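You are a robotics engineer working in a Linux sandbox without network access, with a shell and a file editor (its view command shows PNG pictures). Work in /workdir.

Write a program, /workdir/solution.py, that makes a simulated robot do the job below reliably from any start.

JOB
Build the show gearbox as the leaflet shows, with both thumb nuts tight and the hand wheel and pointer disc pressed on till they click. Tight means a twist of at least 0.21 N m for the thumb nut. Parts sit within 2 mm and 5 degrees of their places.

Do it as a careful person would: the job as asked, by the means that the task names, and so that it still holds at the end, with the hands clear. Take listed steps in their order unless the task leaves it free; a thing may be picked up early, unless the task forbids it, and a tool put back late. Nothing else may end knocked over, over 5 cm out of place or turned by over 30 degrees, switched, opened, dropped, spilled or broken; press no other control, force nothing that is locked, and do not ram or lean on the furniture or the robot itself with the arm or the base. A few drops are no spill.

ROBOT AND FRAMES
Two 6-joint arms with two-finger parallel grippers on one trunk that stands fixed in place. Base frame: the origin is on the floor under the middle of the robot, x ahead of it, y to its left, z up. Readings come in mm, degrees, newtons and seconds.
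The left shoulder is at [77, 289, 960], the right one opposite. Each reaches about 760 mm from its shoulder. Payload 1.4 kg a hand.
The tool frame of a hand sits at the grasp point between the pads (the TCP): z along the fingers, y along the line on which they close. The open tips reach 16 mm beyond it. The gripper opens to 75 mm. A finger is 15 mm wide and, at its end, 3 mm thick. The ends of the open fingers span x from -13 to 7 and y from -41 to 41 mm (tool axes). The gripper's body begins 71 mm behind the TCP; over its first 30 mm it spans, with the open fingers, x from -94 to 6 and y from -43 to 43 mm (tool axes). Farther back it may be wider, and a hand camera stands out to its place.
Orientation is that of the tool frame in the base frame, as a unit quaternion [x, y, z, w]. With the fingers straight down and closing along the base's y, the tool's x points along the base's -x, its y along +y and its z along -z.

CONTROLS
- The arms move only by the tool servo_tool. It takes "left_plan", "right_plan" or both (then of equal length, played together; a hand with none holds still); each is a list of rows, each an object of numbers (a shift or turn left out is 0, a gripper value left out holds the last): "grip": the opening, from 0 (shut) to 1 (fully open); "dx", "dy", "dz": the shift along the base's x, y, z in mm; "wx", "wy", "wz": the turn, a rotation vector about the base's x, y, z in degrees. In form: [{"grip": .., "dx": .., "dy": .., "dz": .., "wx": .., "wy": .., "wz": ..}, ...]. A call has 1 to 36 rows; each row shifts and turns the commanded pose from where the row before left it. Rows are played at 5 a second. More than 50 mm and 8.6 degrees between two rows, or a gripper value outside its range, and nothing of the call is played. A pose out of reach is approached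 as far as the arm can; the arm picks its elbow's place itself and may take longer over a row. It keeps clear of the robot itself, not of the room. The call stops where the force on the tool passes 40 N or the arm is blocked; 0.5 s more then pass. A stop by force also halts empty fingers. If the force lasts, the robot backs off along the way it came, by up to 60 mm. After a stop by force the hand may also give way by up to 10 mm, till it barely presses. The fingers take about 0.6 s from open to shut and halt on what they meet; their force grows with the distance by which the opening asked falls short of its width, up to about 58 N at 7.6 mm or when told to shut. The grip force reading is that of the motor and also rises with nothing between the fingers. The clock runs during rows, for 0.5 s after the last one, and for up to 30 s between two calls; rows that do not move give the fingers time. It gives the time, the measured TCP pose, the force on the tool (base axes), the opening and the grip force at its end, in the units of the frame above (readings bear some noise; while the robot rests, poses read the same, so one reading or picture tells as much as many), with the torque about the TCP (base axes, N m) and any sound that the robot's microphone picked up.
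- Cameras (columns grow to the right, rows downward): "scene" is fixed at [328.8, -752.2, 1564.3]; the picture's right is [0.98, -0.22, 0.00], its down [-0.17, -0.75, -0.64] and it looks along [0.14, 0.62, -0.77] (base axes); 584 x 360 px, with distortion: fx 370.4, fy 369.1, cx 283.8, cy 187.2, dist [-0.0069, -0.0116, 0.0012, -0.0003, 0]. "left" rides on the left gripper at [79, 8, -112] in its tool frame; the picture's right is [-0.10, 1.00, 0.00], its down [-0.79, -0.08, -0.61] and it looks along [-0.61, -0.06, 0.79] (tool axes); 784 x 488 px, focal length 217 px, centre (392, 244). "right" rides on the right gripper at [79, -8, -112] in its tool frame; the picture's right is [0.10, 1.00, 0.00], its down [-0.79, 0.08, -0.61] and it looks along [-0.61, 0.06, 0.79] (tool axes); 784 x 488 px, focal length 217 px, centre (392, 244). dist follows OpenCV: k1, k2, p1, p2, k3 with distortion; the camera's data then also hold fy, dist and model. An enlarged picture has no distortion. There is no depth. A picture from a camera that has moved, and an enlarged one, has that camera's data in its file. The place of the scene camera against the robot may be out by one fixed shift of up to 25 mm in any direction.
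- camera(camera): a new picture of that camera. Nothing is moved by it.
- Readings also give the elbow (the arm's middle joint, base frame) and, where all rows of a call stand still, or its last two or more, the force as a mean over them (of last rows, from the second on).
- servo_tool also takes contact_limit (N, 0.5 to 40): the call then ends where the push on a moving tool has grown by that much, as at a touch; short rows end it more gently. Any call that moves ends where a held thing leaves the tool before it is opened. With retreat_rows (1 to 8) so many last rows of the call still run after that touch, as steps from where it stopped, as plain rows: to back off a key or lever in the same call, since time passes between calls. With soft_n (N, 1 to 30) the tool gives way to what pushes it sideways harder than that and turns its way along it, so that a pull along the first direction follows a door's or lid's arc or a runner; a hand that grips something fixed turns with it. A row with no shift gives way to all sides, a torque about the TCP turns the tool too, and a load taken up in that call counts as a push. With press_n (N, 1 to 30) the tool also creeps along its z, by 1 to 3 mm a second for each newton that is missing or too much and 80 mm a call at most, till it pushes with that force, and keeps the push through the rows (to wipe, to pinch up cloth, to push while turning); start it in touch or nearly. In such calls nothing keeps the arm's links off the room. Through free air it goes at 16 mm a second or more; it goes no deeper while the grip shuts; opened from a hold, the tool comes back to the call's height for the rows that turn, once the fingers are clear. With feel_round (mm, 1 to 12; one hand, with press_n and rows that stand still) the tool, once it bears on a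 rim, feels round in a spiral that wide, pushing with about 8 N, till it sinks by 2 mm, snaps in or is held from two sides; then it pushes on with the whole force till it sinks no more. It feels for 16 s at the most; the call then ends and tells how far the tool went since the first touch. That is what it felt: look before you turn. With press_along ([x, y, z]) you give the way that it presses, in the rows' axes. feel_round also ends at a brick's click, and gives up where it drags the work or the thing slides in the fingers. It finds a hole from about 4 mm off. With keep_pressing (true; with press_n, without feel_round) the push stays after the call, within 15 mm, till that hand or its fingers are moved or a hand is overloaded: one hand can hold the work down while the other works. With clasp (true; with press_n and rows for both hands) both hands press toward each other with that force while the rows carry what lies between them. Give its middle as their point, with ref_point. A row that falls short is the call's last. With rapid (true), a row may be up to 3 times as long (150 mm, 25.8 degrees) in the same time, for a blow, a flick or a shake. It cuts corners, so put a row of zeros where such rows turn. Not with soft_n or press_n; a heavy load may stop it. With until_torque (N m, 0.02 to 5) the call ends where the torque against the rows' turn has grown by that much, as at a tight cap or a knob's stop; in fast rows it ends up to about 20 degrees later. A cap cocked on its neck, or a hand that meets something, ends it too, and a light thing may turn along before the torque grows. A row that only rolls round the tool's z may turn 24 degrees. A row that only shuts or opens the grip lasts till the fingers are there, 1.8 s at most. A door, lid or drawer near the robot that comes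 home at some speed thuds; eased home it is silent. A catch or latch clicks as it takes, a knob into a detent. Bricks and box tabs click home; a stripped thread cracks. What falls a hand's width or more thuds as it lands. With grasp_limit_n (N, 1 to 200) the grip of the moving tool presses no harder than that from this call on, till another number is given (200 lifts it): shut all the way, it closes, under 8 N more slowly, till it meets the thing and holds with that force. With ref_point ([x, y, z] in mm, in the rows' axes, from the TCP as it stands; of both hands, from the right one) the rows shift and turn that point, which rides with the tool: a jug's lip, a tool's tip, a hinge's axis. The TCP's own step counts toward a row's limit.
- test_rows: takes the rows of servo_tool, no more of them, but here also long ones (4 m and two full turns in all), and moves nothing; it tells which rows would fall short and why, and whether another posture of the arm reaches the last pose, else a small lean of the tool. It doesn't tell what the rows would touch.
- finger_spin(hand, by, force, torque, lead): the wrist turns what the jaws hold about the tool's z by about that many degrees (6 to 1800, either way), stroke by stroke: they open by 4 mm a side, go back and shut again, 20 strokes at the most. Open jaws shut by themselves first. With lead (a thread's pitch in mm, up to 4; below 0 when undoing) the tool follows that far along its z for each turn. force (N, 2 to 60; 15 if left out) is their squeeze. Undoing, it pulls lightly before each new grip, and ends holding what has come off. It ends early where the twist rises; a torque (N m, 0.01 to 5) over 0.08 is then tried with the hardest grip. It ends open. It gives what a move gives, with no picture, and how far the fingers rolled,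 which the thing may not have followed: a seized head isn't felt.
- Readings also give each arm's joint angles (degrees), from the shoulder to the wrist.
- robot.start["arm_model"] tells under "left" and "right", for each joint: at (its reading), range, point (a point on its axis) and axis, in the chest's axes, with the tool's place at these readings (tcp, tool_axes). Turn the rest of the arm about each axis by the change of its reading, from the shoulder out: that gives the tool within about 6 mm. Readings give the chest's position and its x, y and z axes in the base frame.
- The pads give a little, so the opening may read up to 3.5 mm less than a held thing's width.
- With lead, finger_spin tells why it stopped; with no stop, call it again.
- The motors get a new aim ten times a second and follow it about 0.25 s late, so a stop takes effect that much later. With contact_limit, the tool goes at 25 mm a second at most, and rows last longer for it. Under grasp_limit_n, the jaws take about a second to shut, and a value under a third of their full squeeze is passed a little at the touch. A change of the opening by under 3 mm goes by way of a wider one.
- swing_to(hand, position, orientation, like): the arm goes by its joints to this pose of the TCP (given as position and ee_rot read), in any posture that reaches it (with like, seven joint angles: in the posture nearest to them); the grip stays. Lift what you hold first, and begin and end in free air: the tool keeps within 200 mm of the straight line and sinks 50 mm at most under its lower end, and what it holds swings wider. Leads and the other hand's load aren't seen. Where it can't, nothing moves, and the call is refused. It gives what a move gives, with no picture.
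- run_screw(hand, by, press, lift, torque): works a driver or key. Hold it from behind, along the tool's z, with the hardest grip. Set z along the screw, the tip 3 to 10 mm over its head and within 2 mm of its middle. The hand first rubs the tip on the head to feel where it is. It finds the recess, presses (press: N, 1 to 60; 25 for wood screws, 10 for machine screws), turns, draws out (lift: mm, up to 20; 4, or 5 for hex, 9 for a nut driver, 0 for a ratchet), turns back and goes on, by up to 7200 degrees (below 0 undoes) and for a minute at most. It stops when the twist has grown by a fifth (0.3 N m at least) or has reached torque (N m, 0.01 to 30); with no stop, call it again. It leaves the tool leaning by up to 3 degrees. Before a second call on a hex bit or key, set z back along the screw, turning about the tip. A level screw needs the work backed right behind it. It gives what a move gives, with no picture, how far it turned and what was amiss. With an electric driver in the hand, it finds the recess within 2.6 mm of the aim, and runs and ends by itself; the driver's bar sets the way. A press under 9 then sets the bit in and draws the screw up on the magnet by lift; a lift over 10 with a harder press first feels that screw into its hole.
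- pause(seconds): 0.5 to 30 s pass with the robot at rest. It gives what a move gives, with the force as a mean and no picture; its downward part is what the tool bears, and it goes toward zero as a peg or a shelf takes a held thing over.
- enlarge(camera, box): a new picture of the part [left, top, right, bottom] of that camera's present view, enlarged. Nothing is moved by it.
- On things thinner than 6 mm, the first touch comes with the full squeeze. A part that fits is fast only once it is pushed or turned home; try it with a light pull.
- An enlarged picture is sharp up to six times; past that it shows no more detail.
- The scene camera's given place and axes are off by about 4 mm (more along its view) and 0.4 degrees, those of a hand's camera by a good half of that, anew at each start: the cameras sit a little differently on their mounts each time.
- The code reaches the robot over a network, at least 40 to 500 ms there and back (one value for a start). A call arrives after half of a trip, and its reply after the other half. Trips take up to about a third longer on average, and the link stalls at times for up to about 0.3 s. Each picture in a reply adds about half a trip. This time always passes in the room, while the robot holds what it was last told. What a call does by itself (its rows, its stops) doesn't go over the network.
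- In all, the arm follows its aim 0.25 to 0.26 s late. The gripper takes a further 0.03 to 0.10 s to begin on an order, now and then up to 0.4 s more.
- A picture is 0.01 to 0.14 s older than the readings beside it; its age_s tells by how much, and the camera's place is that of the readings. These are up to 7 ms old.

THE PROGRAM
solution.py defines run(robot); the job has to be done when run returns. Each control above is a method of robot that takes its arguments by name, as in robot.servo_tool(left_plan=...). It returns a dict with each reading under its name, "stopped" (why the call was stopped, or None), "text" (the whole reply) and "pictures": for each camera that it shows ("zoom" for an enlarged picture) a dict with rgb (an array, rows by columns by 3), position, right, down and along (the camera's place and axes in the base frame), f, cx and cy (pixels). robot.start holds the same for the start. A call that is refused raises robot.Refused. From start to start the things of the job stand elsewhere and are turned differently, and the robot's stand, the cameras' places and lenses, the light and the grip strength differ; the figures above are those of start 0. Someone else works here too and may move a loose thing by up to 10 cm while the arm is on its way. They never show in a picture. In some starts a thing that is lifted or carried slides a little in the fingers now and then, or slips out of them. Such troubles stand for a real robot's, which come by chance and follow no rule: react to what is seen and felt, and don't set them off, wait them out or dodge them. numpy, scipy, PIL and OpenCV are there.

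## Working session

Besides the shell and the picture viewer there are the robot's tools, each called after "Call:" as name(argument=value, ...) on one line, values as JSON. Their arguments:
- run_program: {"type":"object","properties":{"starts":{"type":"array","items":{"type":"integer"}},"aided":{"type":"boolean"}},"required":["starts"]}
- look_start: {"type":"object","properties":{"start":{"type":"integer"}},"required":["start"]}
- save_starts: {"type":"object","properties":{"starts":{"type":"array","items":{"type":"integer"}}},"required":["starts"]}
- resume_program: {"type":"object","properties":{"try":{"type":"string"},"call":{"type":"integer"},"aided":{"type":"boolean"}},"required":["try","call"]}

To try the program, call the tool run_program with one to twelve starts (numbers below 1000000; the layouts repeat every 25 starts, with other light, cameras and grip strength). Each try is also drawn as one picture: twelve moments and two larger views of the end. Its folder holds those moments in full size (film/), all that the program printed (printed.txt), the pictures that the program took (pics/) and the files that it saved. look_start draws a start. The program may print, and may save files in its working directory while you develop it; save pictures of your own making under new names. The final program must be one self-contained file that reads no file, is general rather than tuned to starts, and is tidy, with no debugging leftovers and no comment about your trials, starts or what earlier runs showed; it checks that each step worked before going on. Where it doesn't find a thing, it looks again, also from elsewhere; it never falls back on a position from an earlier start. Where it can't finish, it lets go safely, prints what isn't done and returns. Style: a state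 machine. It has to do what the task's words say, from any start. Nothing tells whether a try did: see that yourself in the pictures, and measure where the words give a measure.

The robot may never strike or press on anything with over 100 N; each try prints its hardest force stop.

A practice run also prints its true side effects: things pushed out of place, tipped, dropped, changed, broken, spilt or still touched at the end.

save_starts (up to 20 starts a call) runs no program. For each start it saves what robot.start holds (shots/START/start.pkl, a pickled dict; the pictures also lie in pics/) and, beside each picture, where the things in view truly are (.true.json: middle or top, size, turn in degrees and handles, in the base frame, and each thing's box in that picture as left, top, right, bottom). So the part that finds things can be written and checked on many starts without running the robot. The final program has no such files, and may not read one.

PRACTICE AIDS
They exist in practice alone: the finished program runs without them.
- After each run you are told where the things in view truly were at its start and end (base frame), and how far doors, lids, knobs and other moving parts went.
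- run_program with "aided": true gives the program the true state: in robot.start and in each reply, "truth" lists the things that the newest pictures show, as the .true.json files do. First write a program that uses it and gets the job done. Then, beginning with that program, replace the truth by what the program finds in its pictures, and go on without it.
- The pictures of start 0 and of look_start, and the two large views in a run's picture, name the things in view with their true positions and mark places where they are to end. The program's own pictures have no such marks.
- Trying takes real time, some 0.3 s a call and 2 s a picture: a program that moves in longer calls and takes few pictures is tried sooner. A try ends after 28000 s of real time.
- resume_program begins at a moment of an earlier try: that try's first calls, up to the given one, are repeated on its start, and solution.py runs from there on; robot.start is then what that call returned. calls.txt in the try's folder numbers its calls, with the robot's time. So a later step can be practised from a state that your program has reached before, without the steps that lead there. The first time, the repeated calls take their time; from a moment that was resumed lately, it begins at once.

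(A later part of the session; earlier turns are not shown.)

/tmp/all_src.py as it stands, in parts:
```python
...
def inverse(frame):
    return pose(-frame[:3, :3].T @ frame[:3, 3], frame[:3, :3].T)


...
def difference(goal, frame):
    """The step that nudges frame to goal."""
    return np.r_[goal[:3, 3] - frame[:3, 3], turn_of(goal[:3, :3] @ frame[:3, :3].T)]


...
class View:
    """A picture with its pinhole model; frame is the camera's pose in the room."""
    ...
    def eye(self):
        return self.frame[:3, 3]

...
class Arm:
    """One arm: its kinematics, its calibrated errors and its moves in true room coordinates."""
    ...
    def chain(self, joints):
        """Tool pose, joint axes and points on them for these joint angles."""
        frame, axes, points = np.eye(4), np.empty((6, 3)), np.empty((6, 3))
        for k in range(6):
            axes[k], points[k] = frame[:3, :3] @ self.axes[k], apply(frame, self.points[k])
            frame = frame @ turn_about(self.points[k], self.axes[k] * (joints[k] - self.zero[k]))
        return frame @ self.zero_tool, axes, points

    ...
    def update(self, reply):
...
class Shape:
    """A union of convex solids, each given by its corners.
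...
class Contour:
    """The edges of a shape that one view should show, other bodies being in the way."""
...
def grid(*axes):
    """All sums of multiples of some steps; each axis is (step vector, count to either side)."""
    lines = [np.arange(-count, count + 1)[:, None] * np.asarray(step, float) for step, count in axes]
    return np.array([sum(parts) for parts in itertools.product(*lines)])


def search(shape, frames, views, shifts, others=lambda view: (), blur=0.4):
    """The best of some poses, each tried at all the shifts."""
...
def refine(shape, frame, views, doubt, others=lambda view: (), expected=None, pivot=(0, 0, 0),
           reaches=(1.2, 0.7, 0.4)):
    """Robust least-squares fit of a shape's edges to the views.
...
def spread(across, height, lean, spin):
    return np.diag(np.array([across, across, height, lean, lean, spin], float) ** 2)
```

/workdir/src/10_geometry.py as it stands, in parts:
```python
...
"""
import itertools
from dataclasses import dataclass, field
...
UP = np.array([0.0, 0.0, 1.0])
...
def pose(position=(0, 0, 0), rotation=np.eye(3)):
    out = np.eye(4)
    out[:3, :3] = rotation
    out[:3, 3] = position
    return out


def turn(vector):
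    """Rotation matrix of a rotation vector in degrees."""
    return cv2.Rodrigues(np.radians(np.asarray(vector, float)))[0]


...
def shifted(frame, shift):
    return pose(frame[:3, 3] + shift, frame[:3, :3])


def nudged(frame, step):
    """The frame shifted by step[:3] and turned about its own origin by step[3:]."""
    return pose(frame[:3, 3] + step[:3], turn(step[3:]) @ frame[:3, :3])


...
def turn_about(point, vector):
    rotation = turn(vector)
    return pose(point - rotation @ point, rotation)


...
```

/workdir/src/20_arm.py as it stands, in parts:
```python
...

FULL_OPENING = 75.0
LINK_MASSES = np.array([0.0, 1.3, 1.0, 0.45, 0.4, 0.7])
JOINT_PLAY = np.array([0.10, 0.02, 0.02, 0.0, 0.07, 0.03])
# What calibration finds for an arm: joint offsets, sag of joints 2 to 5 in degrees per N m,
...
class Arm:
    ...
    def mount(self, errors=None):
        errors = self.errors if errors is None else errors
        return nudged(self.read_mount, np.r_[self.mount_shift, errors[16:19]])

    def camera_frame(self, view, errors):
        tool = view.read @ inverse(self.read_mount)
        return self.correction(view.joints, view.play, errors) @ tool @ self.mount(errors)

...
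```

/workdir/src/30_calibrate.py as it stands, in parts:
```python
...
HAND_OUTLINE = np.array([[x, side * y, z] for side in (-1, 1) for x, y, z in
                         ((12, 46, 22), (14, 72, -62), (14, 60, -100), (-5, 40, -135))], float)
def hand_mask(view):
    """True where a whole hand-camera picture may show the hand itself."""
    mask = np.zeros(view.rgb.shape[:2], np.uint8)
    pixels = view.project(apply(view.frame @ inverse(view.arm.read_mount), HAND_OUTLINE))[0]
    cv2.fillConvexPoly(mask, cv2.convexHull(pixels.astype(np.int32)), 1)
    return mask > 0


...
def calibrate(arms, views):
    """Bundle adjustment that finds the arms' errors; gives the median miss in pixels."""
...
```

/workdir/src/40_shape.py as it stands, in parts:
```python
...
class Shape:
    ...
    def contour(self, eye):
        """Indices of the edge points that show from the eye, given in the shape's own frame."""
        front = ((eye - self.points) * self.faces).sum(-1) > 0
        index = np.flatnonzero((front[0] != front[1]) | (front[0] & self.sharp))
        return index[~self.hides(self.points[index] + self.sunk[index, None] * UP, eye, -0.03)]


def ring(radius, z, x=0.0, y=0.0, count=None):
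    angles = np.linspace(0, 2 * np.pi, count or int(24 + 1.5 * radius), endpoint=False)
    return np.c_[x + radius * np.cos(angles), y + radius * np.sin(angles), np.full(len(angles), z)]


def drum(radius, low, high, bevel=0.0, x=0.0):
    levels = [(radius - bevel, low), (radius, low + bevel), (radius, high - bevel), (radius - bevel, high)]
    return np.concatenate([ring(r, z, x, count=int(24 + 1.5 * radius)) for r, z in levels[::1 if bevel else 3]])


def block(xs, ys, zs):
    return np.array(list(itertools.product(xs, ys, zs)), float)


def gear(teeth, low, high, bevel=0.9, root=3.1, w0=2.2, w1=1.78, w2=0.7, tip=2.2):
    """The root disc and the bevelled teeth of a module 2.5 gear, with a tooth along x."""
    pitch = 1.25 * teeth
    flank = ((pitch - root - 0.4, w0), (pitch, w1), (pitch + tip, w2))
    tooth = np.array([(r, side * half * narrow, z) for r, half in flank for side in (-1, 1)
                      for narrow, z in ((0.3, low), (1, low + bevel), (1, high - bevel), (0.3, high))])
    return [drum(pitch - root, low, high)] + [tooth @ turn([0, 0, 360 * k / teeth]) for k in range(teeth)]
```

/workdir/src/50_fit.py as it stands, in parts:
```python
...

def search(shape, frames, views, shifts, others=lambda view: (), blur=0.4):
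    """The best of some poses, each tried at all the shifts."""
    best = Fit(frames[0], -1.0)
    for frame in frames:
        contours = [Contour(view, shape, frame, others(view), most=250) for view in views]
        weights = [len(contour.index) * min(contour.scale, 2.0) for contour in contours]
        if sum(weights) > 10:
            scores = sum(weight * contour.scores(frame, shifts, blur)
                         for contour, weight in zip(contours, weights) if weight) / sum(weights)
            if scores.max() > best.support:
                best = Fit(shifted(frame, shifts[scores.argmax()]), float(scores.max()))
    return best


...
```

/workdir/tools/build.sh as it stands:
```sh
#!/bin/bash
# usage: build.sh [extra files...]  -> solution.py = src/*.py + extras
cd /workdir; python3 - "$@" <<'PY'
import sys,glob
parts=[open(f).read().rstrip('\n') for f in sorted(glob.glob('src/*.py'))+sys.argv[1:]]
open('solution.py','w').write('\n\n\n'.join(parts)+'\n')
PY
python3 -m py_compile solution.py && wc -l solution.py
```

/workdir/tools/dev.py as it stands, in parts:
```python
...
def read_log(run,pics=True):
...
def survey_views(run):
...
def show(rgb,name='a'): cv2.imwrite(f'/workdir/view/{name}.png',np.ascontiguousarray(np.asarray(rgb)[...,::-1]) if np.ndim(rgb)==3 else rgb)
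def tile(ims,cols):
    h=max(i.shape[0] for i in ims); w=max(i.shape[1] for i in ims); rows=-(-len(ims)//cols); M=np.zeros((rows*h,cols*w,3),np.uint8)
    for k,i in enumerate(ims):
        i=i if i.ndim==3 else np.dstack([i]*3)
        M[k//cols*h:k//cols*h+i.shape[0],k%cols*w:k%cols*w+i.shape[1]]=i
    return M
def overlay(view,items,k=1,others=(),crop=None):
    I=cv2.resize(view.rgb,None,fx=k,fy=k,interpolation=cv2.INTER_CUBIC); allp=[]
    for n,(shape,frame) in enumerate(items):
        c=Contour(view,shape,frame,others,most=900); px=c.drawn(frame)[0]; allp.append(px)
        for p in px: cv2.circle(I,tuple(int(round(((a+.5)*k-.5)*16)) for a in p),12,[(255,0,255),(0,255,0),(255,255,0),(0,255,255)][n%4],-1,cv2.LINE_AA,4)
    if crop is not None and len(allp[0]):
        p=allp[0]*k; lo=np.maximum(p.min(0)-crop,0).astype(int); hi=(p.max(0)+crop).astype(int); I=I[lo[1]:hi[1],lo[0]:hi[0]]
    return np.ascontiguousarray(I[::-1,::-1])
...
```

View /workdir/view/a.png

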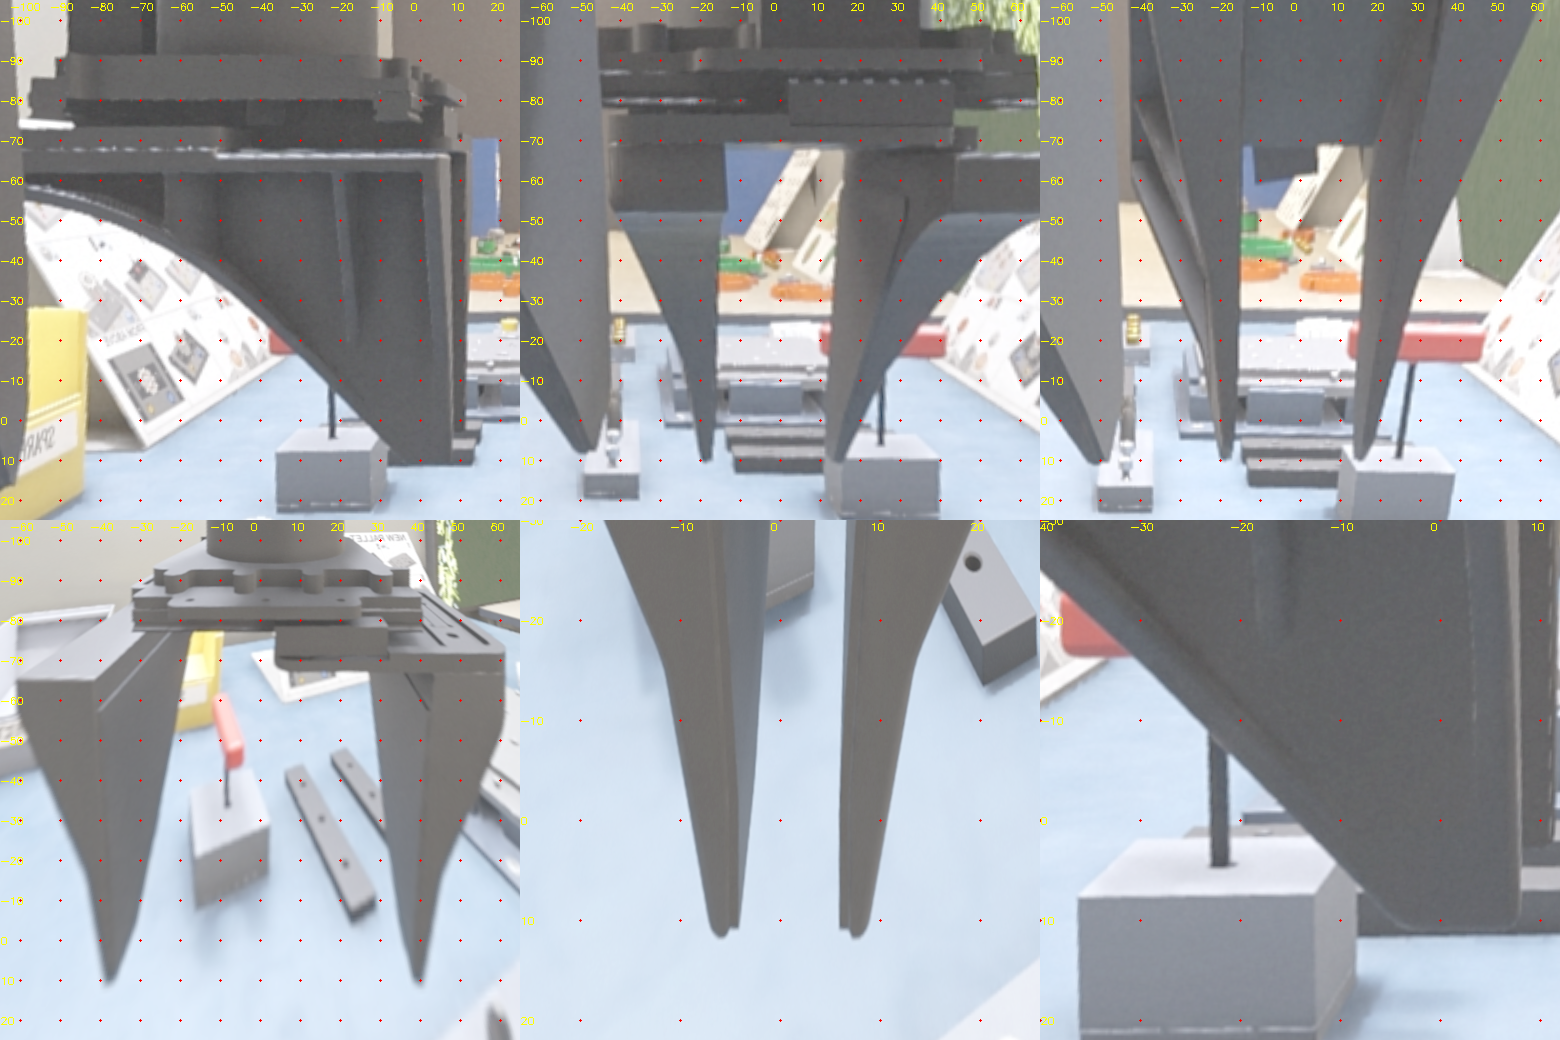

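```bash
cd /workdir && cat > /tmp/a.py <<'EOF'
exec(open('/workdir/tools/dev.py').read())
def finger(side,op):
    lv=[(10.7,-3,8,2.4),(-15,-29,8.5,7),(-52,-68,8.5,21)]
    return [np.array([(x,side*(op/2+y),z) for z,a,b,t in lv[k:k+2] for x in (a,b) for y in (0,t)]) for k in (0,1)]
sh=Shape(finger(1,75)+finger(-1,75)); keep=sh.points[:,2]>-30
for n in 'points tangents lengths sharp sunk'.split(): setattr(sh,n,getattr(sh,n)[keep])
sh.faces=sh.faces[:,keep]; sh.sharp[:]=False
ims=[];D=[]
for s in (0,1,2,4,5,7,9):
    arms,V,_=survey_views(f'007_start{s}')
    for a in arms:
        vs=[v for v in V if v.arm is a]; v=vs[0]; v.rgb=np.median([w.rgb for w in vs],0).astype(np.uint8); v.frame=a.read_mount
        f=search(sh,[np.eye(4)],[v],grid(([1,0,0],7),([0,1,0],7),([0,0,1],9)),blur=.7)
        f=refine(sh,f.frame,[v],spread(5,5,.05,.05)); d=difference(f.frame,np.eye(4)); D.append(d)
        print(s,a.side,a.read_mount[:3,3],d,round(f.support,2),np.sqrt(np.diag(f.doubt))[:3],a.opening, v.focal)
        ims.append(overlay(v,[(sh,f.frame)],4,crop=20))
print(np.mean(D,0),np.std(D,0)); print(np.mean(D[::2],0),np.mean(D[1::2],0))
show(tile(ims[:6],2))
EOF
python3 /tmp/a.py
```

```text
0 left [  79.81    7.1  -111.37] [-1.65 -1.24  4.76 -0.01  0.    0.  ] 0.77 [0.12 0.06 0.32] 75.1 216.8
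0 right [  79.89   -8.02 -112.1 ] [-1.44 -0.94  0.2  -0.    0.    0.  ] 0.75 [0.12 0.06 0.31] 75.1 216.8
1 left [  79.11    8.65 -111.71] [ 0.03  0.05  1.65 -0.02  0.    0.01] 0.76 [0.12 0.06 0.31] 75.1 216.8
1 right [  79.06   -8.06 -111.85] [-0.58  1.07  3.32  0.01  0.01 -0.  ] 0.79 [0.12 0.06 0.31] 75.1 216.8
2 left [  79.5     8.57 -111.54] [-1.52  1.   -0.01 -0.01  0.    0.01] 0.78 [0.12 0.06 0.32] 75.0 216.8
2 right [  79.23   -7.55 -111.98] [-2.85 -1.99  5.41 -0.01  0.    0.01] 0.75 [0.13 0.07 0.34] 75.0 216.8
4 left [  80.05    7.09 -111.54] [ 1.08  1.41  1.28  0.01  0.   -0.01] 0.76 [0.12 0.06 0.32] 75.0 216.8
4 right [  80.03   -7.89 -111.84] [ 1.53 -2.69  3.07 -0.02  0.    0.01] 0.75 [0.12 0.07 0.33] 75.0 216.8
5 left [  78.71    8.36 -111.51] [-1.86  1.6   3.44  0.    0.01 -0.  ] 0.82 [0.12 0.06 0.31] 75.1 216.8
5 right [  79.13   -8.28 -111.89] [-7.25 -0.93  2.47 -0.    0.    0.  ] 0.75 [0.13 0.06 0.34] 75.1 216.8
7 left [  78.89    8.42 -111.49] [-4.86  0.76  5.76  0.    0.    0.  ] 0.77 [0.13 0.07 0.34] 75.0 216.8
7 right [  79.26   -7.87 -111.94] [-3.78  0.57  4.83  0.01  0.   -0.01] 0.77 [0.13 0.07 0.36] 75.0 216.8
9 left [  78.39    7.   -111.53] [ 2.17 -1.7   0.74  0.02  0.01 -0.01] 0.76 [0.12 0.07 0.33] 74.9 216.8
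9 right [  79.55   -8.14 -111.81] [-3.26  0.06  5.2   0.    0.01 -0.  ] 0.79 [0.12 0.06 0.32] 74.9 216.8
[-1.73 -0.21  3.01 -0.    0.    0.  ] [2.48 1.32 1.93 0.01 0.   0.01]
[-0.94  0.27  2.52 -0.    0.    0.  ] [-2.52 -0.69  3.5  -0.    0.    0.  ]
```

View /workdir/view/a.png

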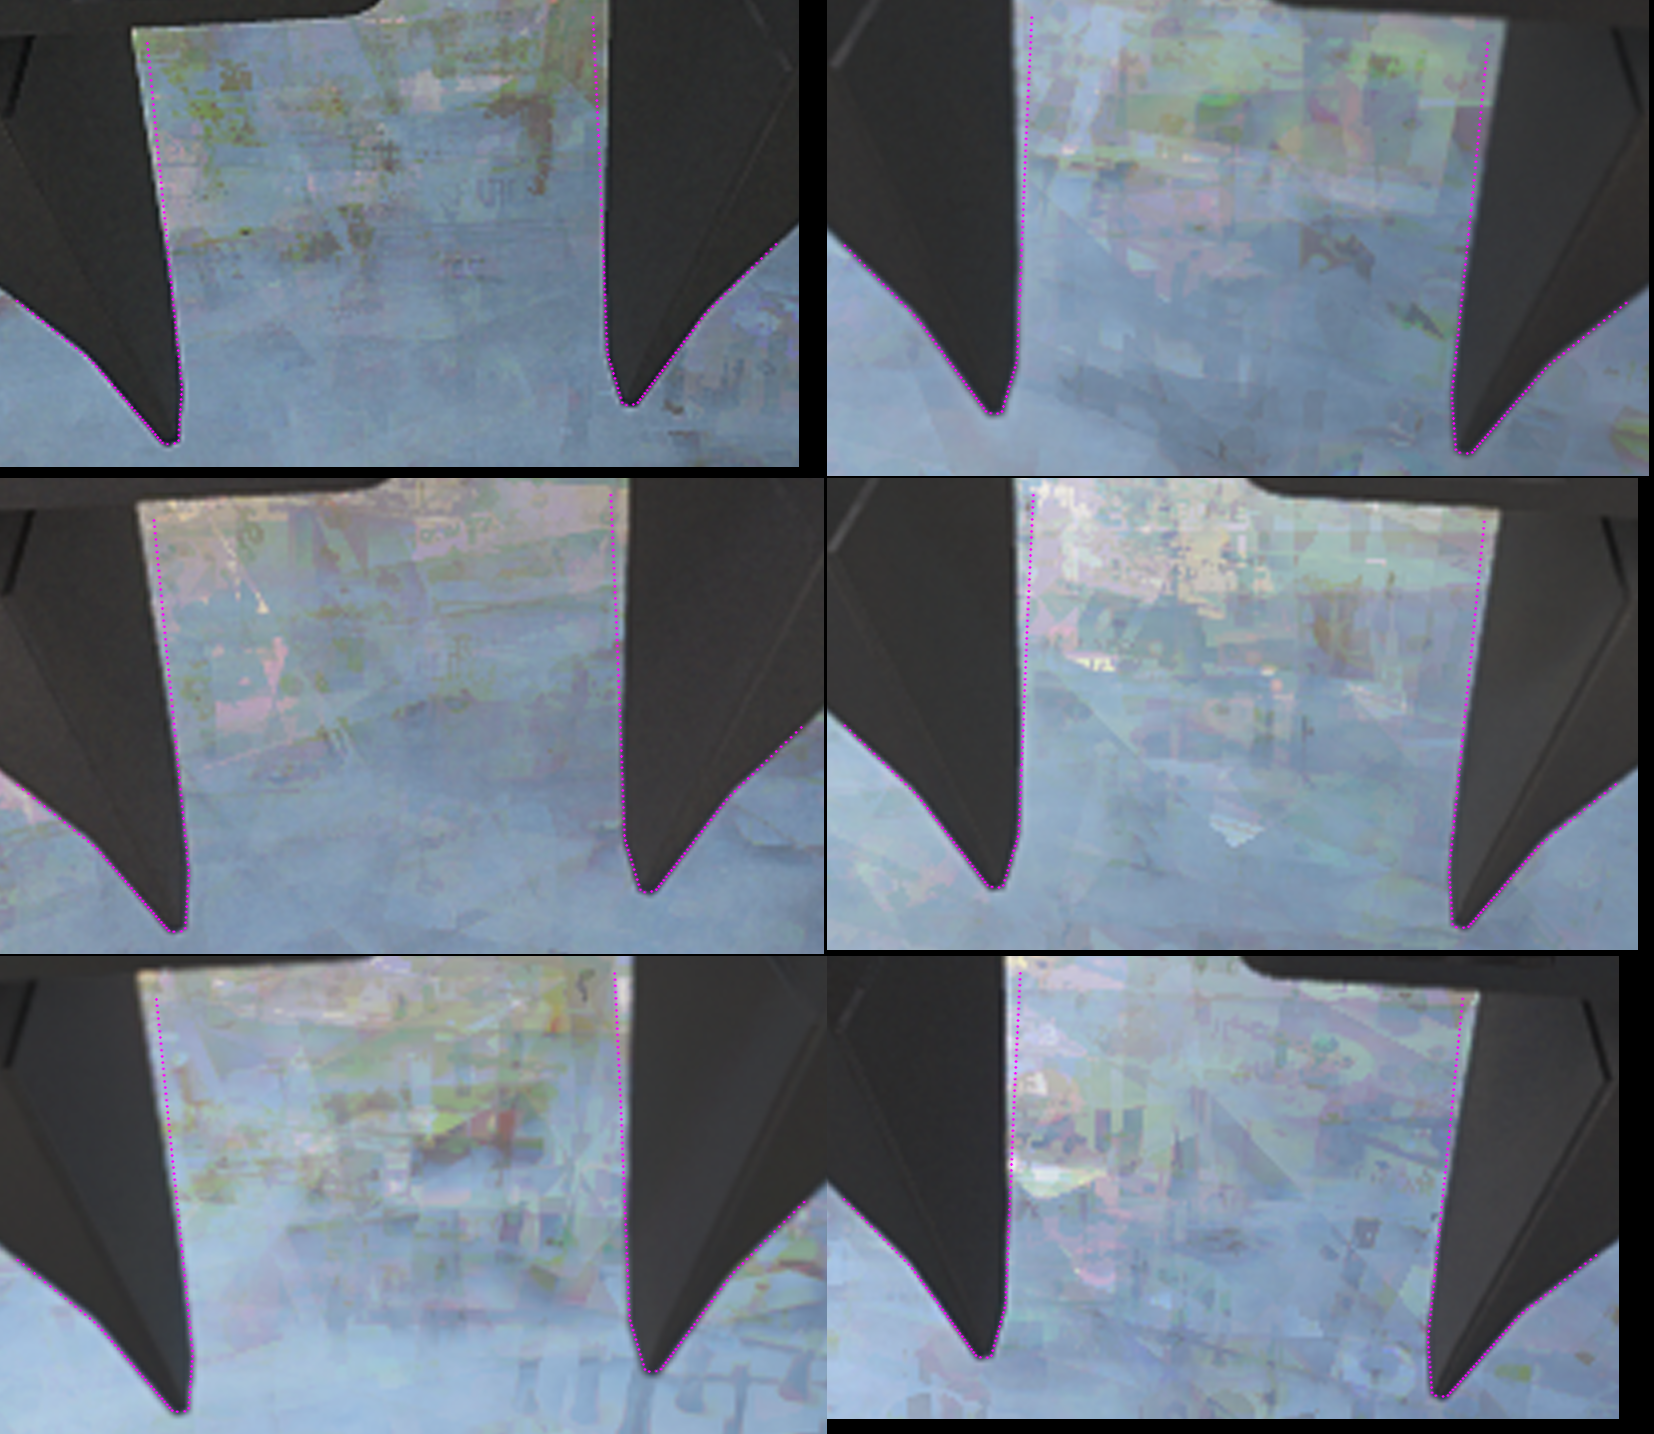

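```bash
cd /workdir && cat > /tmp/a.py <<'EOF'
exec(open('/workdir/tools/dev.py').read())
for s in (0,9):
  log=read_log(f'007_start{s}',False); robot=types.SimpleNamespace(start=log[0][2])
  for side in ('left','right'):
    a=Arm(robot,side); D=[]; E=[]
    for n,k,r in log:
        if 'left_position' in r: a.update(r)
        if side in r['pictures']:
            p=dict(r['pictures'][side]); p['rgb']=np.zeros((2,2,3)); D.append(difference(inverse(a.read)@View(p).read,a.read_mount)); E.append(difference(a.chain(a.joints)[0],a.read)); last=(r[side+'_position'],r[side+'_ee_rot'],r[side+'_joint angles'],p['position'],p['right'])
    print(s,side,np.mean(D,0),np.std(D,0),'fk',np.mean(E,0),np.std(E,0))
print(last); print(robot.start['arm_model']['left'])
EOF
python3 /tmp/a.py
```

```text
Traceback (most recent call last):
  File "/tmp/a.py", line 9, in <module>
    p=dict(r['pictures'][side]); p['rgb']=np.zeros((2,2,3)); D.append(difference(inverse(a.read)@View(p).read,a.read_mount)); E.append(difference(a.chain(a.joints)[0],a.read)); last=(r[side+'_position'],r[side+'_ee_rot'],r[side+'_joint angles'],p['position'],p['right'])
                                                                                                                                                                                       ~^^^^^^^^^^^^^^^^^^
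KeyError: 'left_position'
```

```bash
cd /workdir && sed -i "s/last=(r\[side+'_position'\],r\[side+'_ee_rot'\],r\[side+'_joint angles'\]/last=(a.reply[side+'_position'],a.reply[side+'_ee_rot'],a.reply[side+'_joint angles'],r['text']/" /tmp/a.py; python3 /tmp/a.py
```

```text
0 left [ 0.01 -0.15 -0.14  0.02 -0.01 -0.02] [0.47 0.25 0.15 0.06 0.04 0.05] fk [ 0.07  0.06  0.02 -0.01 -0.03  0.06] [0.21 0.23 0.24 0.06 0.07 0.04]
0 right [-0.08  0.19 -0.08 -0.03  0.    0.03] [0.13 0.23 0.16 0.05 0.03 0.03] fk [ 0.09  0.    0.02  0.01 -0.   -0.02] [0.18 0.17 0.26 0.05 0.06 0.06]
9 left [ 0.24  0.25  0.38 -0.03  0.   -0.  ] [0.28 0.53 0.34 0.04 0.05 0.03] fk [ 0.1  -0.04  0.23 -0.   -0.04  0.01] [0.24 0.25 0.22 0.07 0.06 0.05]
9 right [ 0.09  0.05 -0.25  0.01  0.01 -0.02] [0.27 0.19 0.18 0.05 0.04 0.04] fk [-0.05 -0.14  0.05 -0.01 -0.01 -0.  ] [0.23 0.2  0.24 0.06 0.07 0.06]
([463.5, 64.5, 879.5], [-0.278, 0.893, 0.103, 0.339], [43.4, 37.3, 0.0, 85.3, 16.3, 96.2, 6.6], 'taken', array([357.6, -17.6, 910.7]), array([-0.62,  0.78, -0.07]))
{'at': [-22.1, 5.74, 0.0, 93.89, 80.29, 90.61, -22.07], 'range': [[-148.0, 173.0], [-88.0, 118.0], [0.0, 0.0], [2.0, 175.0], [-88.0, 88.0], [2.0, 178.0], [-118.0, 118.0]], 'point': [[60.0, 300.0, -40.9], [78.5, 307.5, 0.0], [78.5, 307.5, 0.0], [103.0, 317.4, 262.7], [336.1, 412.1, 280.9], [372.8, 427.0, 206.9], [336.1, 412.5, 171.6]], 'axis': [[0.0, 0.0, -1.0], [-0.3762, 0.9265, 0.0], [0.0, 0.0, 0.0], [-0.3762, 0.9265, 0.0], [-0.3762, 0.9265, 0.0], [0.9265, 0.3762, 0.0015], [0.0026, -0.0104, 0.9999]], 'slides': [False, False, False, False, False, False, False], 'tcp': [291.7, 413.8, 40.7], 'tool_axes': [[-1.0, -0.0005, 0.0026], [-0.0005, 0.9999, 0.0104], [-0.0026, 0.0104, -0.9999]]}
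```

```bash
cd /workdir
python3 - <<'EOF'
import re
p='/workdir/src/40_shape.py'; s=open(p).read()
i=s.index('def gear(')
s=s[:i]+'''def knurled(radius, low, high):
    return np.concatenate([ring(radius + out, z, count=48) for out, z in
                           ((0, low), (0.6, low + 0.5), (0.6, high - 0.5), (0, high))])


def gear(teeth, low, high):
    """The root disc and the bevelled teeth of a module 2.5 gear, with a tooth along x."""
    pitch = 1.25 * teeth
    flank = ((pitch - 3.5, 2.2), (pitch, 1.78), (pitch + 2.2, 0.7))
    tooth = np.array([(r, side * half * narrow, z) for r, half in flank for side in (-1, 1)
                      for narrow, z in ((0.3, low), (1, low + 0.9), (1, high - 0.9), (0.3, high))])
    return [drum(pitch - 3.1, low, high)] + [tooth @ turn([0, 0, 360 * k / teeth]) for k in range(teeth)]
'''
s=s.replace("self.points[index] + self.sunk[index, None] * UP, eye","self.points[index] + 1.5 * self.sunk[index, None] * UP, eye")
open(p,'w').write(s)

p='/workdir/src/20_arm.py'; s=open(p).read()
s=s.replace('''        return nudged(self.read_mount, np.r_[self.mount_shift, errors[16:19]])''','''        return turn_about(PAD, errors[16:19]) @ shifted(self.read_mount, self.mount_shift)''')
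s=s.replace('''FULL_OPENING = 75.0
''','''FULL_OPENING = 75.0
PAD = np.array([-1.0, 0.0, 7.0])
''')
open(p,'w').write(s)
p='/workdir/src/30_calibrate.py'; s=open(p).read()
s=s.replace("inverse(view.arm.read_mount), HAND_OUTLINE","inverse(view.arm.mount()), HAND_OUTLINE")
open(p,'w').write(s)
EOF
cat > src/45_catalogue.py <<'EOF'
# ---------------------------------------------------------------- the hand and the kit

# Cross-sections of a finger in the tool frame: z, least and greatest x, thickness.
FINGER_SECTIONS = ((13.7, -4.7, 6.3, 2.4), (-12, -30.7, 6.8, 7), (-49, -67, 6.8, 21), (-69, -95, 6.8, 21))


def finger(side, offset=0.0, pieces=3):
    return [np.array([(x, side * (offset + y), z) for z, *xs, thick in FINGER_SECTIONS[k:k + 2]
                      for x in xs for y in (0, thick)]) for k in range(pieces)]


FINGERS = {side: Shape(finger(side), spacing=5) for side in (-1, 1)}
PALM = Shape([block((-94, 7), (-45, 45), (-100, -69)), drum(38, -230, -100, x=-44)], spacing=12)


def hand_bodies(tool, opening):
    return [(PALM, tool)] + [(shape, tool @ pose([0, side * opening / 2, 0])) for side, shape in FINGERS.items()]


@dataclass(eq=False)
class Kind:
    """A kind of part, standing on the origin of its frame."""
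    name: str
    colour: str
    shape: Shape
    period: float = 0.0  # turn after which it looks the same; 0 if it is round
    width: float = 0.0   # across the grip
    tips: float = 0.0    # height down to which the fingertips reach


def tube(radius, height):
    return Shape([drum(radius, 0, height, 0.5)], [(0, 4.3, height, 0.9)])


def sleeved_gear(teeth, height):
    return Shape(gear(teeth, 0, 11.5) + [drum(8, 1, height, 1.0)], [(0, 4.15, height, 0)])


DECK, STUD, SHAFTS = 14.0, 108.0, (-60.0, -20.0, 20.0, 60.0)
DOUBLE_GEAR = Shape(gear(21, 0, 11.3) + gear(11, 11.3, 24), [(0, 4.15, 24, 0)])

BASE = Kind("base", "metal", Shape(
    [block((-125, 125), (-45, 45), (0, DECK))] + [drum(4, 1, 73, 1.0, x) for x in (-STUD, STUD)],
    [(x, 4.2, DECK, 0.8) for x in SHAFTS], [ring(6.7, DECK, x, -35) for x in SHAFTS], 2), 360)
HOLDER = Kind("shaft holder", "metal", Shape([block((-75, 75), (-20, 20), (0, 22))], spacing=2), 180)
SHAFT = Kind("shaft", "metal", Shape([drum(4, 0, 58, 0.9)]), 0, 8, 38)
SHORT = Kind("short spacer", "red", tube(8, 12.5), 0, 16, 3)
LONG = Kind("long spacer", "red", tube(8, 25), 0, 16, 9)
PINION = Kind("input pinion", "white", sleeved_gear(11, 64), 360 / 11, 16, 42)
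BLUE = Kind("blue double gear", "blue", DOUBLE_GEAR, 360, 31, 13.5)
YELLOW = Kind("yellow double gear", "yellow", DOUBLE_GEAR, 360, 31, 13.5)
OUTPUT = Kind("output gear", "black", sleeved_gear(21, 39), 360 / 21, 16, 21)
PILLAR = Kind("pillar", "black", tube(10, 38), 0, 20, 20)
BRIDGE = Kind("bridge plate", "metal", Shape(
    [block((-122, 122), (-18, 18), (0, 6))],
    [(side * x, radius, 6, 0.6) for side in (-1, 1) for x, radius in ((20, 4.5), (60, 11), (STUD, 4.5))],
    spacing=2), 180, 36, -6)
BUSH = Kind("bush", "brass", Shape([drum(14, 5.5, 13.5), drum(10.8, 0, 7, 0.8)], [(0, 8.3, 13.5, 0)]), 0, 28, 5)
NUT = Kind("thumb nut", "black", Shape(
    [knurled(13.2, 4, 14.5), drum(7, 0, 4)], [(0, 4.3, 14.5, 0)], [ring(13.2, 14.5)]), 0, 27.5, 4)
WHEEL = Kind("hand wheel", "green", Shape(
    [knurled(25.2, 10, 20), drum(12, 0, 10), drum(5, 17, 40, 1.0, 17)], [], [ring(25.2, 20)]), 360, 52, 7)
POINTER = Kind("pointer disc", "orange", Shape([drum(21, 10, 19.5, 1.0), drum(12, 0, 10)]), 0, 42, 7)
EOF
cat > src/55_find.py <<'EOF'
# ---------------------------------------------------------------- finding things


def calibrate_mount(arm, views):
    """Finds where the camera sits from the open fingers, which all of its pictures have in common."""
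    common = copy.copy(views[0])
    common.rgb = np.median([view.rgb for view in views], 0).astype(np.uint8)
    common.frame, common.cache = arm.read_mount, {}
    fingers = Shape(finger(-1, common.opening / 2, 2) + finger(1, common.opening / 2, 2))
    fingers.sharp[:] = False
    roots = [(Shape([block((-90, 20), (-70, 70), (-70, -20))]), np.eye(4))]
    fit = search(fingers, [np.eye(4)], [common], box_grid(1.5, 12, 12), lambda view: roots, blur=0.8)
    fit = refine(fingers, fit.frame, [common], spread(5, 5, 0.05, 0.05), lambda view: roots)
    arm.mount_shift = -fit.frame[:3, 3]
    for view in views:
        view.frame = arm.camera_frame(view, arm.errors)
    return fit.support
EOF
python3 - <<'EOF'
p='/workdir/src/50_fit.py'; s=open(p).read()
s=s.replace('''def search(''','''def box_grid(step, across, height):
    return grid(*((step * axis, int(np.ceil(reach / step))) for axis, reach in zip(np.eye(3), (across, across, height))))


def search(''')
open(p,'w').write(s)
p='/workdir/src/10_geometry.py'; s=open(p).read()
s=s.replace('import itertools','import copy\nimport itertools')
open(p,'w').write(s)
EOF
cat > tools/mkcal.py <<'EOF'
exec(open('/workdir/tools/dev.py').read())
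for run in sys.argv[1:]:
    s=run.split('start')[1]
    arms,V,truth=survey_views(run); V=V[2:]; W=V[:24]
    print([round(calibrate_mount(a,[v for v in W if v.arm is a]),2) for a in arms],calibrate(arms,W))
    for a in arms:
        D=[difference(v.frame,a.camera_frame(v,a.errors)) for v in W if v.arm is a]; print(s,a.side,a.mount_shift,a.errors,'res',np.std(D,0))
        a.robot=None; a.reply=None
    for v in V[24:]: v.frame=v.arm.camera_frame(v,v.arm.errors)
    pickle.dump((arms,V,truth),open(f'cache/cal{s}{"c" if len(V)>30 else ""}.pkl','wb'))
EOF
rm cache/*.pkl; export OMP_NUM_THREADS=1; (python3 tools/mkcal.py 007_start{0,1,2,4} > /tmp/o1 &  python3 tools/mkcal.py 007_start{5,7,9} 008_start2 >/tmp/o2; wait); cat /tmp/o1 /tmp/o2
```

```text
[1.0, 1.0] 0.1838383954460699
0 left [-0.02  1.24 -2.44] [ 0.8  -0.07 -0.17 -0.03  1.49  0.14  0.05  0.01  0.31  0.44 -2.6  -1.57  0.63 -0.02 -0.3  -0.    0.08 -0.05 -0.01] res [0.13 0.16 0.03 0.01 0.01 0.04]
0 right [-0.15  0.93  2.11] [ 0.2   0.01 -0.78  3.09  1.92  0.42  0.03  0.02  0.44  0.5   2.59  1.58 -0.63 -0.02  0.3   0.    0.07  0.09  0.02] res [0.15 0.22 0.05 0.02 0.02 0.06]
[1.0, 1.0] 0.1699498548650742
1 left [-1.64 -0.07  0.52] [ 0.41  0.36  0.08 -1.59  0.05 -1.06  0.05  0.    0.24  0.47 -1.45 -1.05  0.1  -0.01 -0.31 -0.    0.22 -0.04 -0.05] res [0.09 0.14 0.05 0.01 0.01 0.03]
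1 right [-1.11 -1.09 -0.95] [ 0.11  0.27 -0.11  0.23  1.51 -0.3   0.03  0.    0.28  0.38  1.26  1.13 -0.06 -0.    0.3   0.    0.17 -0.08  0.04] res [0.22 0.35 0.05 0.02 0.01 0.09]
[1.0, 1.0] 0.19496850027145646
2 left [-0.22 -1.05  2.22] [ 0.38 -0.51 -0.27 -3.71 -0.51  4.72  0.05  0.01  0.27  0.51 -2.97  2.34 -1.87  0.16  0.28 -0.    0.13 -0.23 -0.09] res [0.1  0.13 0.06 0.02 0.02 0.04]
2 right [ 1.1   1.94 -3.12] [-0.31  0.26  0.45 -2.65  0.43  0.89  0.04  0.01  0.29  0.46  2.64 -2.42  2.02 -0.06 -0.28 -0.   -0.03 -0.16  0.01] res [0.12 0.19 0.05 0.02 0.01 0.04]
[1.0, 1.0] 0.16807077046590177
4 left [-2.75 -1.36  1.  ] [-0.5   0.1  -0.58  4.34  0.13  0.81  0.06  0.03  0.5   0.55  2.97 -1.36 -1.34  0.17 -0.21  0.   -0.15  0.07  0.  ] res [0.09 0.1  0.06 0.02 0.02 0.03]
4 right [-3.15  2.62 -0.77] [ 0.18  0.15 -0.76  2.07 -0.18 -1.43  0.04  0.02  0.41  0.54 -2.96  1.37  1.34 -0.11  0.21  0.    0.16  0.17  0.  ] res [0.09 0.14 0.04 0.02 0.02 0.04]
[1.0, 0.0] 0.1911570787211994
5 left [ 0.16 -1.55 -1.13] [-0.42  0.72 -0.17  1.06  0.56  2.36  0.03 -0.    0.25  0.41  4.62  0.62 -1.31 -0.07 -0.24  0.   -0.07 -0.17 -0.03] res [0.16 0.23 0.05 0.02 0.01 0.05]
5 right [ 6.   1.5 -0. ] [ 0.69 -0.02 -0.09 -2.9   0.17 -0.15  0.04  0.01  0.3   0.48 -4.84 -0.63  1.45  0.14  0.24  0.    0.06  0.02  0.09] res [0.06 0.12 0.05 0.01 0.01 0.04]
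[1.0, 1.0] 0.19981180024451917
7 left [ 3.14 -0.77 -3.42] [ 0.58  0.94 -0.34 -0.31  1.21 -0.4   0.05  0.01  0.37  0.48 -3.79 -0.5   0.83 -0.1  -0.28 -0.   -0.06 -0.03 -0.08] res [0.11 0.15 0.06 0.01 0.02 0.04]
7 right [ 2.1  -0.44 -2.68] [-0.32  0.41 -0.05  1.98 -0.36  1.84  0.05  0.02  0.35  0.45  3.68  0.52 -0.72  0.05  0.28 -0.   -0.2   0.08  0.03] res [0.18 0.29 0.04 0.03 0.02 0.07]
[1.0, 1.0] 0.17350418773420062
9 left [-3.96  1.84  1.55] [-0.41  0.26  0.24  1.71 -1.9  -0.85  0.05  0.01  0.33  0.53  2.57  2.3   0.95 -0.03 -0.09  0.   -0.19 -0.19  0.03] res [0.08 0.1  0.05 0.02 0.01 0.03]
9 right [ 1.33 -0.03 -2.38] [ 0.22  0.02 -0.38  1.44  0.4   1.8   0.05  0.02  0.36  0.53 -2.58 -2.29 -0.97 -0.02  0.09  0.    0.08 -0.11  0.02] res [0.09 0.12 0.04 0.01 0.01 0.04]
[1.0, 1.0] 0.20240739614870115
2 left [-0.24 -1.04  2.17] [ 0.45 -0.37  0.05 -4.05 -0.47  4.75  0.04  0.01  0.17  0.38 -3.14  2.26 -1.13  0.17  0.24 -0.    0.16 -0.15 -0.11] res [0.19 0.31 0.05 0.03 0.02 0.08]
2 right [ 1.09  1.95 -3.06] [-0.26  0.24  0.44 -2.54  0.42  0.93  0.04  0.    0.27  0.48  2.61 -2.66  1.31 -0.1  -0.26 -0.   -0.02 -0.19  0.02] res [0.07 0.13 0.06 0.02 0.01 0.03]
```

```bash
cd /workdir && cat > /tmp/a.py <<'EOF'
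exec(open('/workdir/tools/dev.py').read())
arms,V,_=survey_views('007_start5'); arm=arms[1]; views=[v for v in V[2:] if v.arm is arm]
common = copy.copy(views[0])
common.rgb = np.median([view.rgb for view in views], 0).astype(np.uint8)
common.frame, common.cache = arm.read_mount, {}
fingers = Shape(finger(-1, common.opening / 2, 2) + finger(1, common.opening / 2, 2))
fingers.sharp[:] = False
roots = [(Shape([block((-90, 20), (-70, 70), (-70, -20))]), np.eye(4))]
fit = search(fingers, [np.eye(4)], [common], box_grid(1.5, 12, 12), lambda view: roots, blur=0.8); print(fit)
print(len(Contour(common,fingers,fit.frame,roots).index),len(Contour(common,fingers,fit.frame).index))
print(refine(fingers, fit.frame, [common], spread(5, 5, 0.05, 0.05), lambda view: roots))
show(overlay(common,[(fingers,fit.frame)],4,others=roots,crop=20))
EOF
python3 /tmp/a.py
```

```text
Fit(frame=array([[ 1. ,  0. ,  0. , -6. ],
       [ 0. ,  1. ,  0. , -1.5],
       [ 0. ,  0. ,  1. ,  0. ],
       [ 0. ,  0. ,  0. ,  1. ]]), support=0.8665847778320312, doubt=None)
4 500
Fit(frame=array([[ 1. ,  0. ,  0. , -6. ],
       [ 0. ,  1. ,  0. , -1.5],
       [ 0. ,  0. ,  1. ,  0. ],
       [ 0. ,  0. ,  0. ,  1. ]]), support=0.0, doubt=array([[25.,  0.,  0.,  0.,  0.,  0.],
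       [ 0., 25.,  0.,  0.,  0.,  0.],
       [ 0.,  0., 25.,  0.,  0.,  0.],
       [ 0.,  0.,  0.,  0.,  0.,  0.],
       [ 0.,  0.,  0.,  0.,  0.,  0.],
       [ 0.,  0.,  0.,  0.,  0.,  0.]]))
```

```bash
cd /workdir && python3 - <<'EOF'
p='/workdir/src/45_catalogue.py'; s=open(p).read()
a=s.index('# Cross-sections'); b=s.index('FINGERS =')
s=s[:a]+'''# Cross-sections of a finger: z and the range of x in the tool frame, and the range outward from its pad.
FINGER_SECTIONS = ((13.7, (-4.7, 6.3), (0, 2.4)), (-12, (-30.7, 6.8), (0.4, 7)),
                   (-49, (-67, 6.8), (2.5, 21.5)), (-69, (-95, 6.8), (2.5, 21.5)))


def finger(side, offset=0.0, pieces=3):
    sections = [block(xs, side * (offset + np.array(ys)), [z]) for z, xs, ys in FINGER_SECTIONS]
    return [np.concatenate(sections[k:k + 2]) for k in range(pieces)]


'''+s[b:]
open(p,'w').write(s)
p='/workdir/src/55_find.py'; s=open(p).read()
s=s.replace('''    roots = [(Shape([block((-90, 20), (-70, 70), (-70, -20))]), np.eye(4))]
''','').replace(', lambda view: roots','')
open(p,'w').write(s)
EOF
cat > /tmp/a.py <<'EOF'
exec(open('/workdir/tools/dev.py').read())
ims=[]
for s in (5,0,2,9):
  arms,V,_=survey_views(f'007_start{s}')
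  for arm in arms:
    views=[v for v in V[2:] if v.arm is arm]
    print(s,calibrate_mount(arm,views),arm.mount_shift)
arms,V,_=survey_views('009_start2')
for arm,k in zip(arms,(0,5)):
    calibrate_mount(arm,[v for v in V[2:26] if v.arm is arm]); print(arm.mount_shift)
    for v in V[26+k:31+k]:
        v.frame=arm.mount(); sh=Shape(finger(-1,v.opening/2,2)+finger(1,v.opening/2,2)); sh.sharp[:]=False
        f=refine(sh,np.eye(4),[v],spread(2,2,.05,.05)); print(v.opening,f.frame[:3,3],f.support)
        if k==0: ims.append(overlay(v,[(sh,np.eye(4))]))
show(tile(ims[:4],2))
EOF
python3 /tmp/a.py
```

```text
5 0.5231459526857105 [ 0.21 -1.61 -0.59]
5 0.48339276534226633 [ 5.69  0.89 -0.16]
0 0.49565972157421334 [ 0.46  1.32 -3.63]
0 0.49416657862336183 [-0.25  0.9   2.7 ]
2 0.5417168658095034 [-1.07 -0.91  5.63]
2 0.5069833166663067 [ 2.26  2.22 -6.18]
9 0.4963725246674956 [-3.23  1.52  0.22]
9 0.5486493077425878 [ 2.09 -0.03 -4.39]
[-1.09 -0.93  5.75]
75.0 [-0.93  0.09  4.16] 0.6401096085628617
50.0 [-0.86  0.1   4.21] 0.7070936403590864
25.0 [-0.54  0.12  3.71] 0.7024889080785215
10.0 [0.82 0.29 1.56] 0.7056145298700771
0.0 [-2.14 -0.02  2.91] 0.4760977572222264
[ 2.25  2.15 -6.22]
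75.0 [ 1.11  0.18 -2.87] 0.5755415649604826
50.0 [ 0.97  0.23 -2.71] 0.6111774114373111
25.0 [ 1.22  0.24 -2.61] 0.652299679379705
10.0 [ 1.72  0.2  -3.21] 0.6713589349810425
0.0 [-2.53  0.54  0.17] 0.6307565266365388
```

View /workdir/view/a.png

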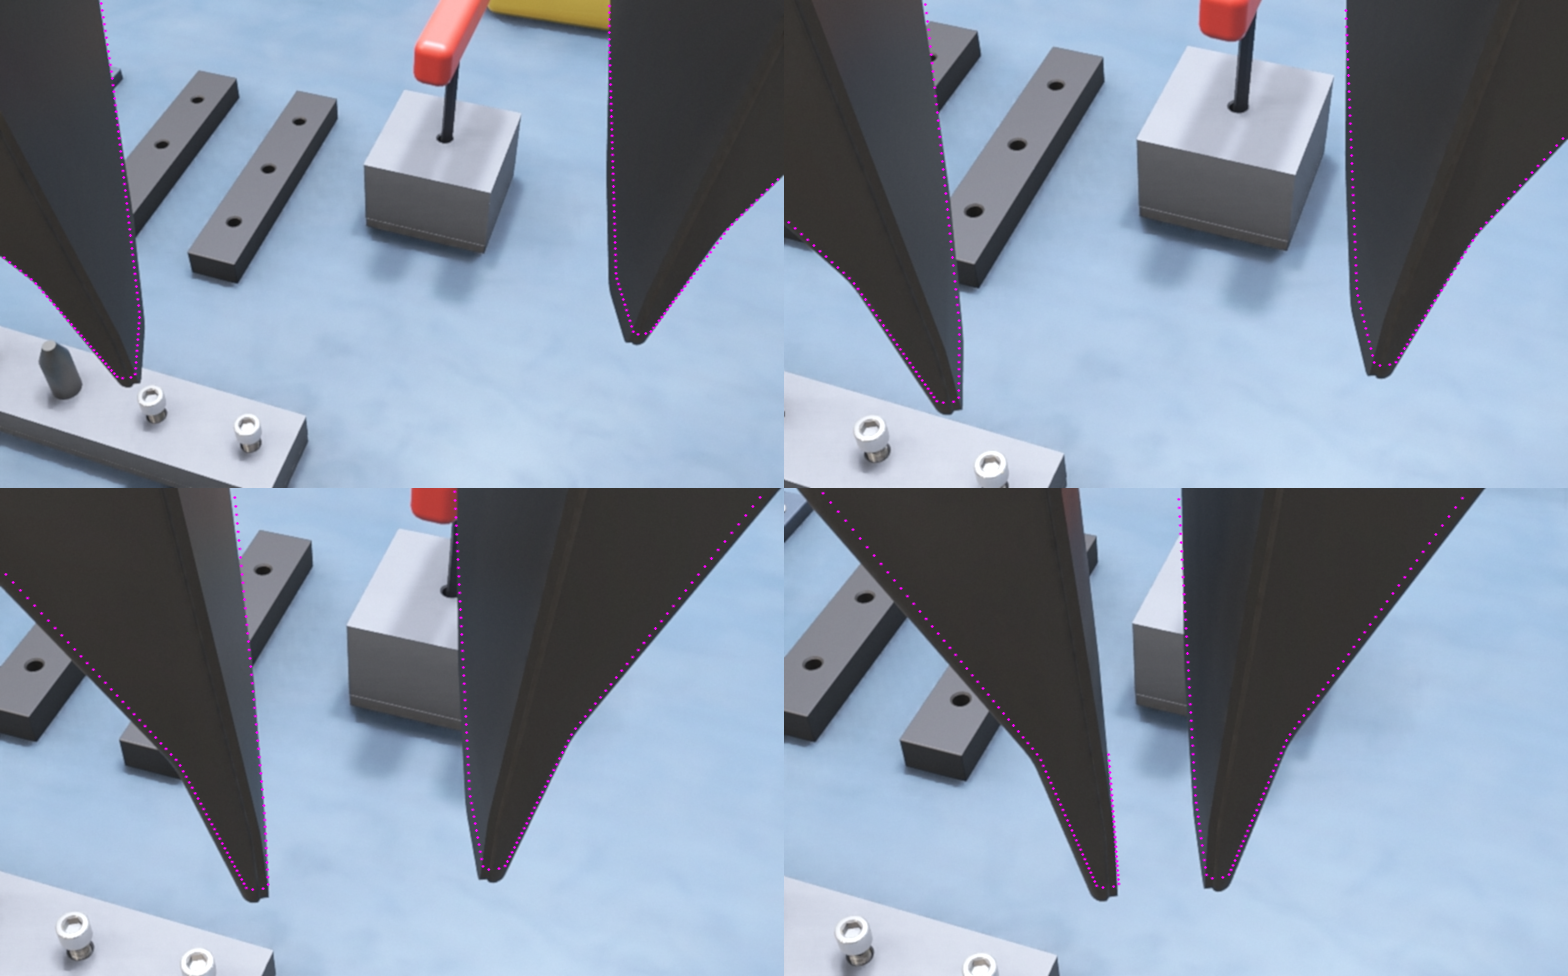

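```bash
cd /workdir && python3 - <<'EOF'
p='/workdir/src/45_catalogue.py'; s=open(p).read()
s=s.replace('''((13.7, (-4.7, 6.3), (0, 2.4)), (-12, (-30.7, 6.8), (0.4, 7)),
                   (-49, (-67, 6.8), (2.5, 21.5)), (-69, (-95, 6.8), (2.5, 21.5)))''','''((13.7, (-4.7, 6.3), (0, 2.5)), (-12, (-30.7, 6.8), (0.2, 7)), (-20, (-39, 6.8), (0.6, 10.3)),
                   (-49, (-72, 6.8), (2, 22)), (-69, (-95, 6.8), (2, 22)))''').replace('pieces=3','pieces=4')
open(p,'w').write(s)
p='/workdir/src/55_find.py'; s=open(p).read()
s=s.replace('''    fit = refine(fingers,''','''    fit = search(fingers, [fit.frame], [common], box_grid(0.4, 2.5, 3.5))
    fit = refine(fingers,''')
open(p,'w').write(s)
EOF
python3 /tmp/a.py
```

```text
5 0.5463270649538482 [ 0.32 -1.58 -0.59]
5 0.5052620687588476 [5.68 0.9  0.69]
0 0.5374939346239366 [ 0.12  1.25 -2.03]
0 0.5164011151605129 [-0.14  0.91  3.  ]
2 0.5294966566543674 [-0.15 -1.01  3.27]
2 0.5087306308965245 [ 1.22  1.99 -2.38]
9 0.5338496564606009 [-3.92  1.74  2.38]
9 0.553385896385104 [ 1.49 -0.05 -1.93]
[-0.31 -0.97  3.96]
75.0 [-0.1   0.04  2.23] 0.43637204823817227
50.0 [0.   0.06 2.43] 0.5250412418995661
25.0 [0.23 0.09 2.24] 0.5455783128207499
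10.0 [1.32 0.22 0.28] 0.5380440808679606
0.0 [-2.29 -0.12  1.96] 0.37001035710132496
[ 1.25  1.97 -2.51]
75.0 [ 0.22 -0.03  0.57] 0.4021686321010486
50.0 [0.2  0.05 0.93] 0.4580304165283451
25.0 [0.42 0.06 0.99] 0.5080106114737186
10.0 [0.78 0.04 0.7 ] 0.5216654405194712
0.0 [-1.05  0.24 -1.19] 0.47838834661633545
```

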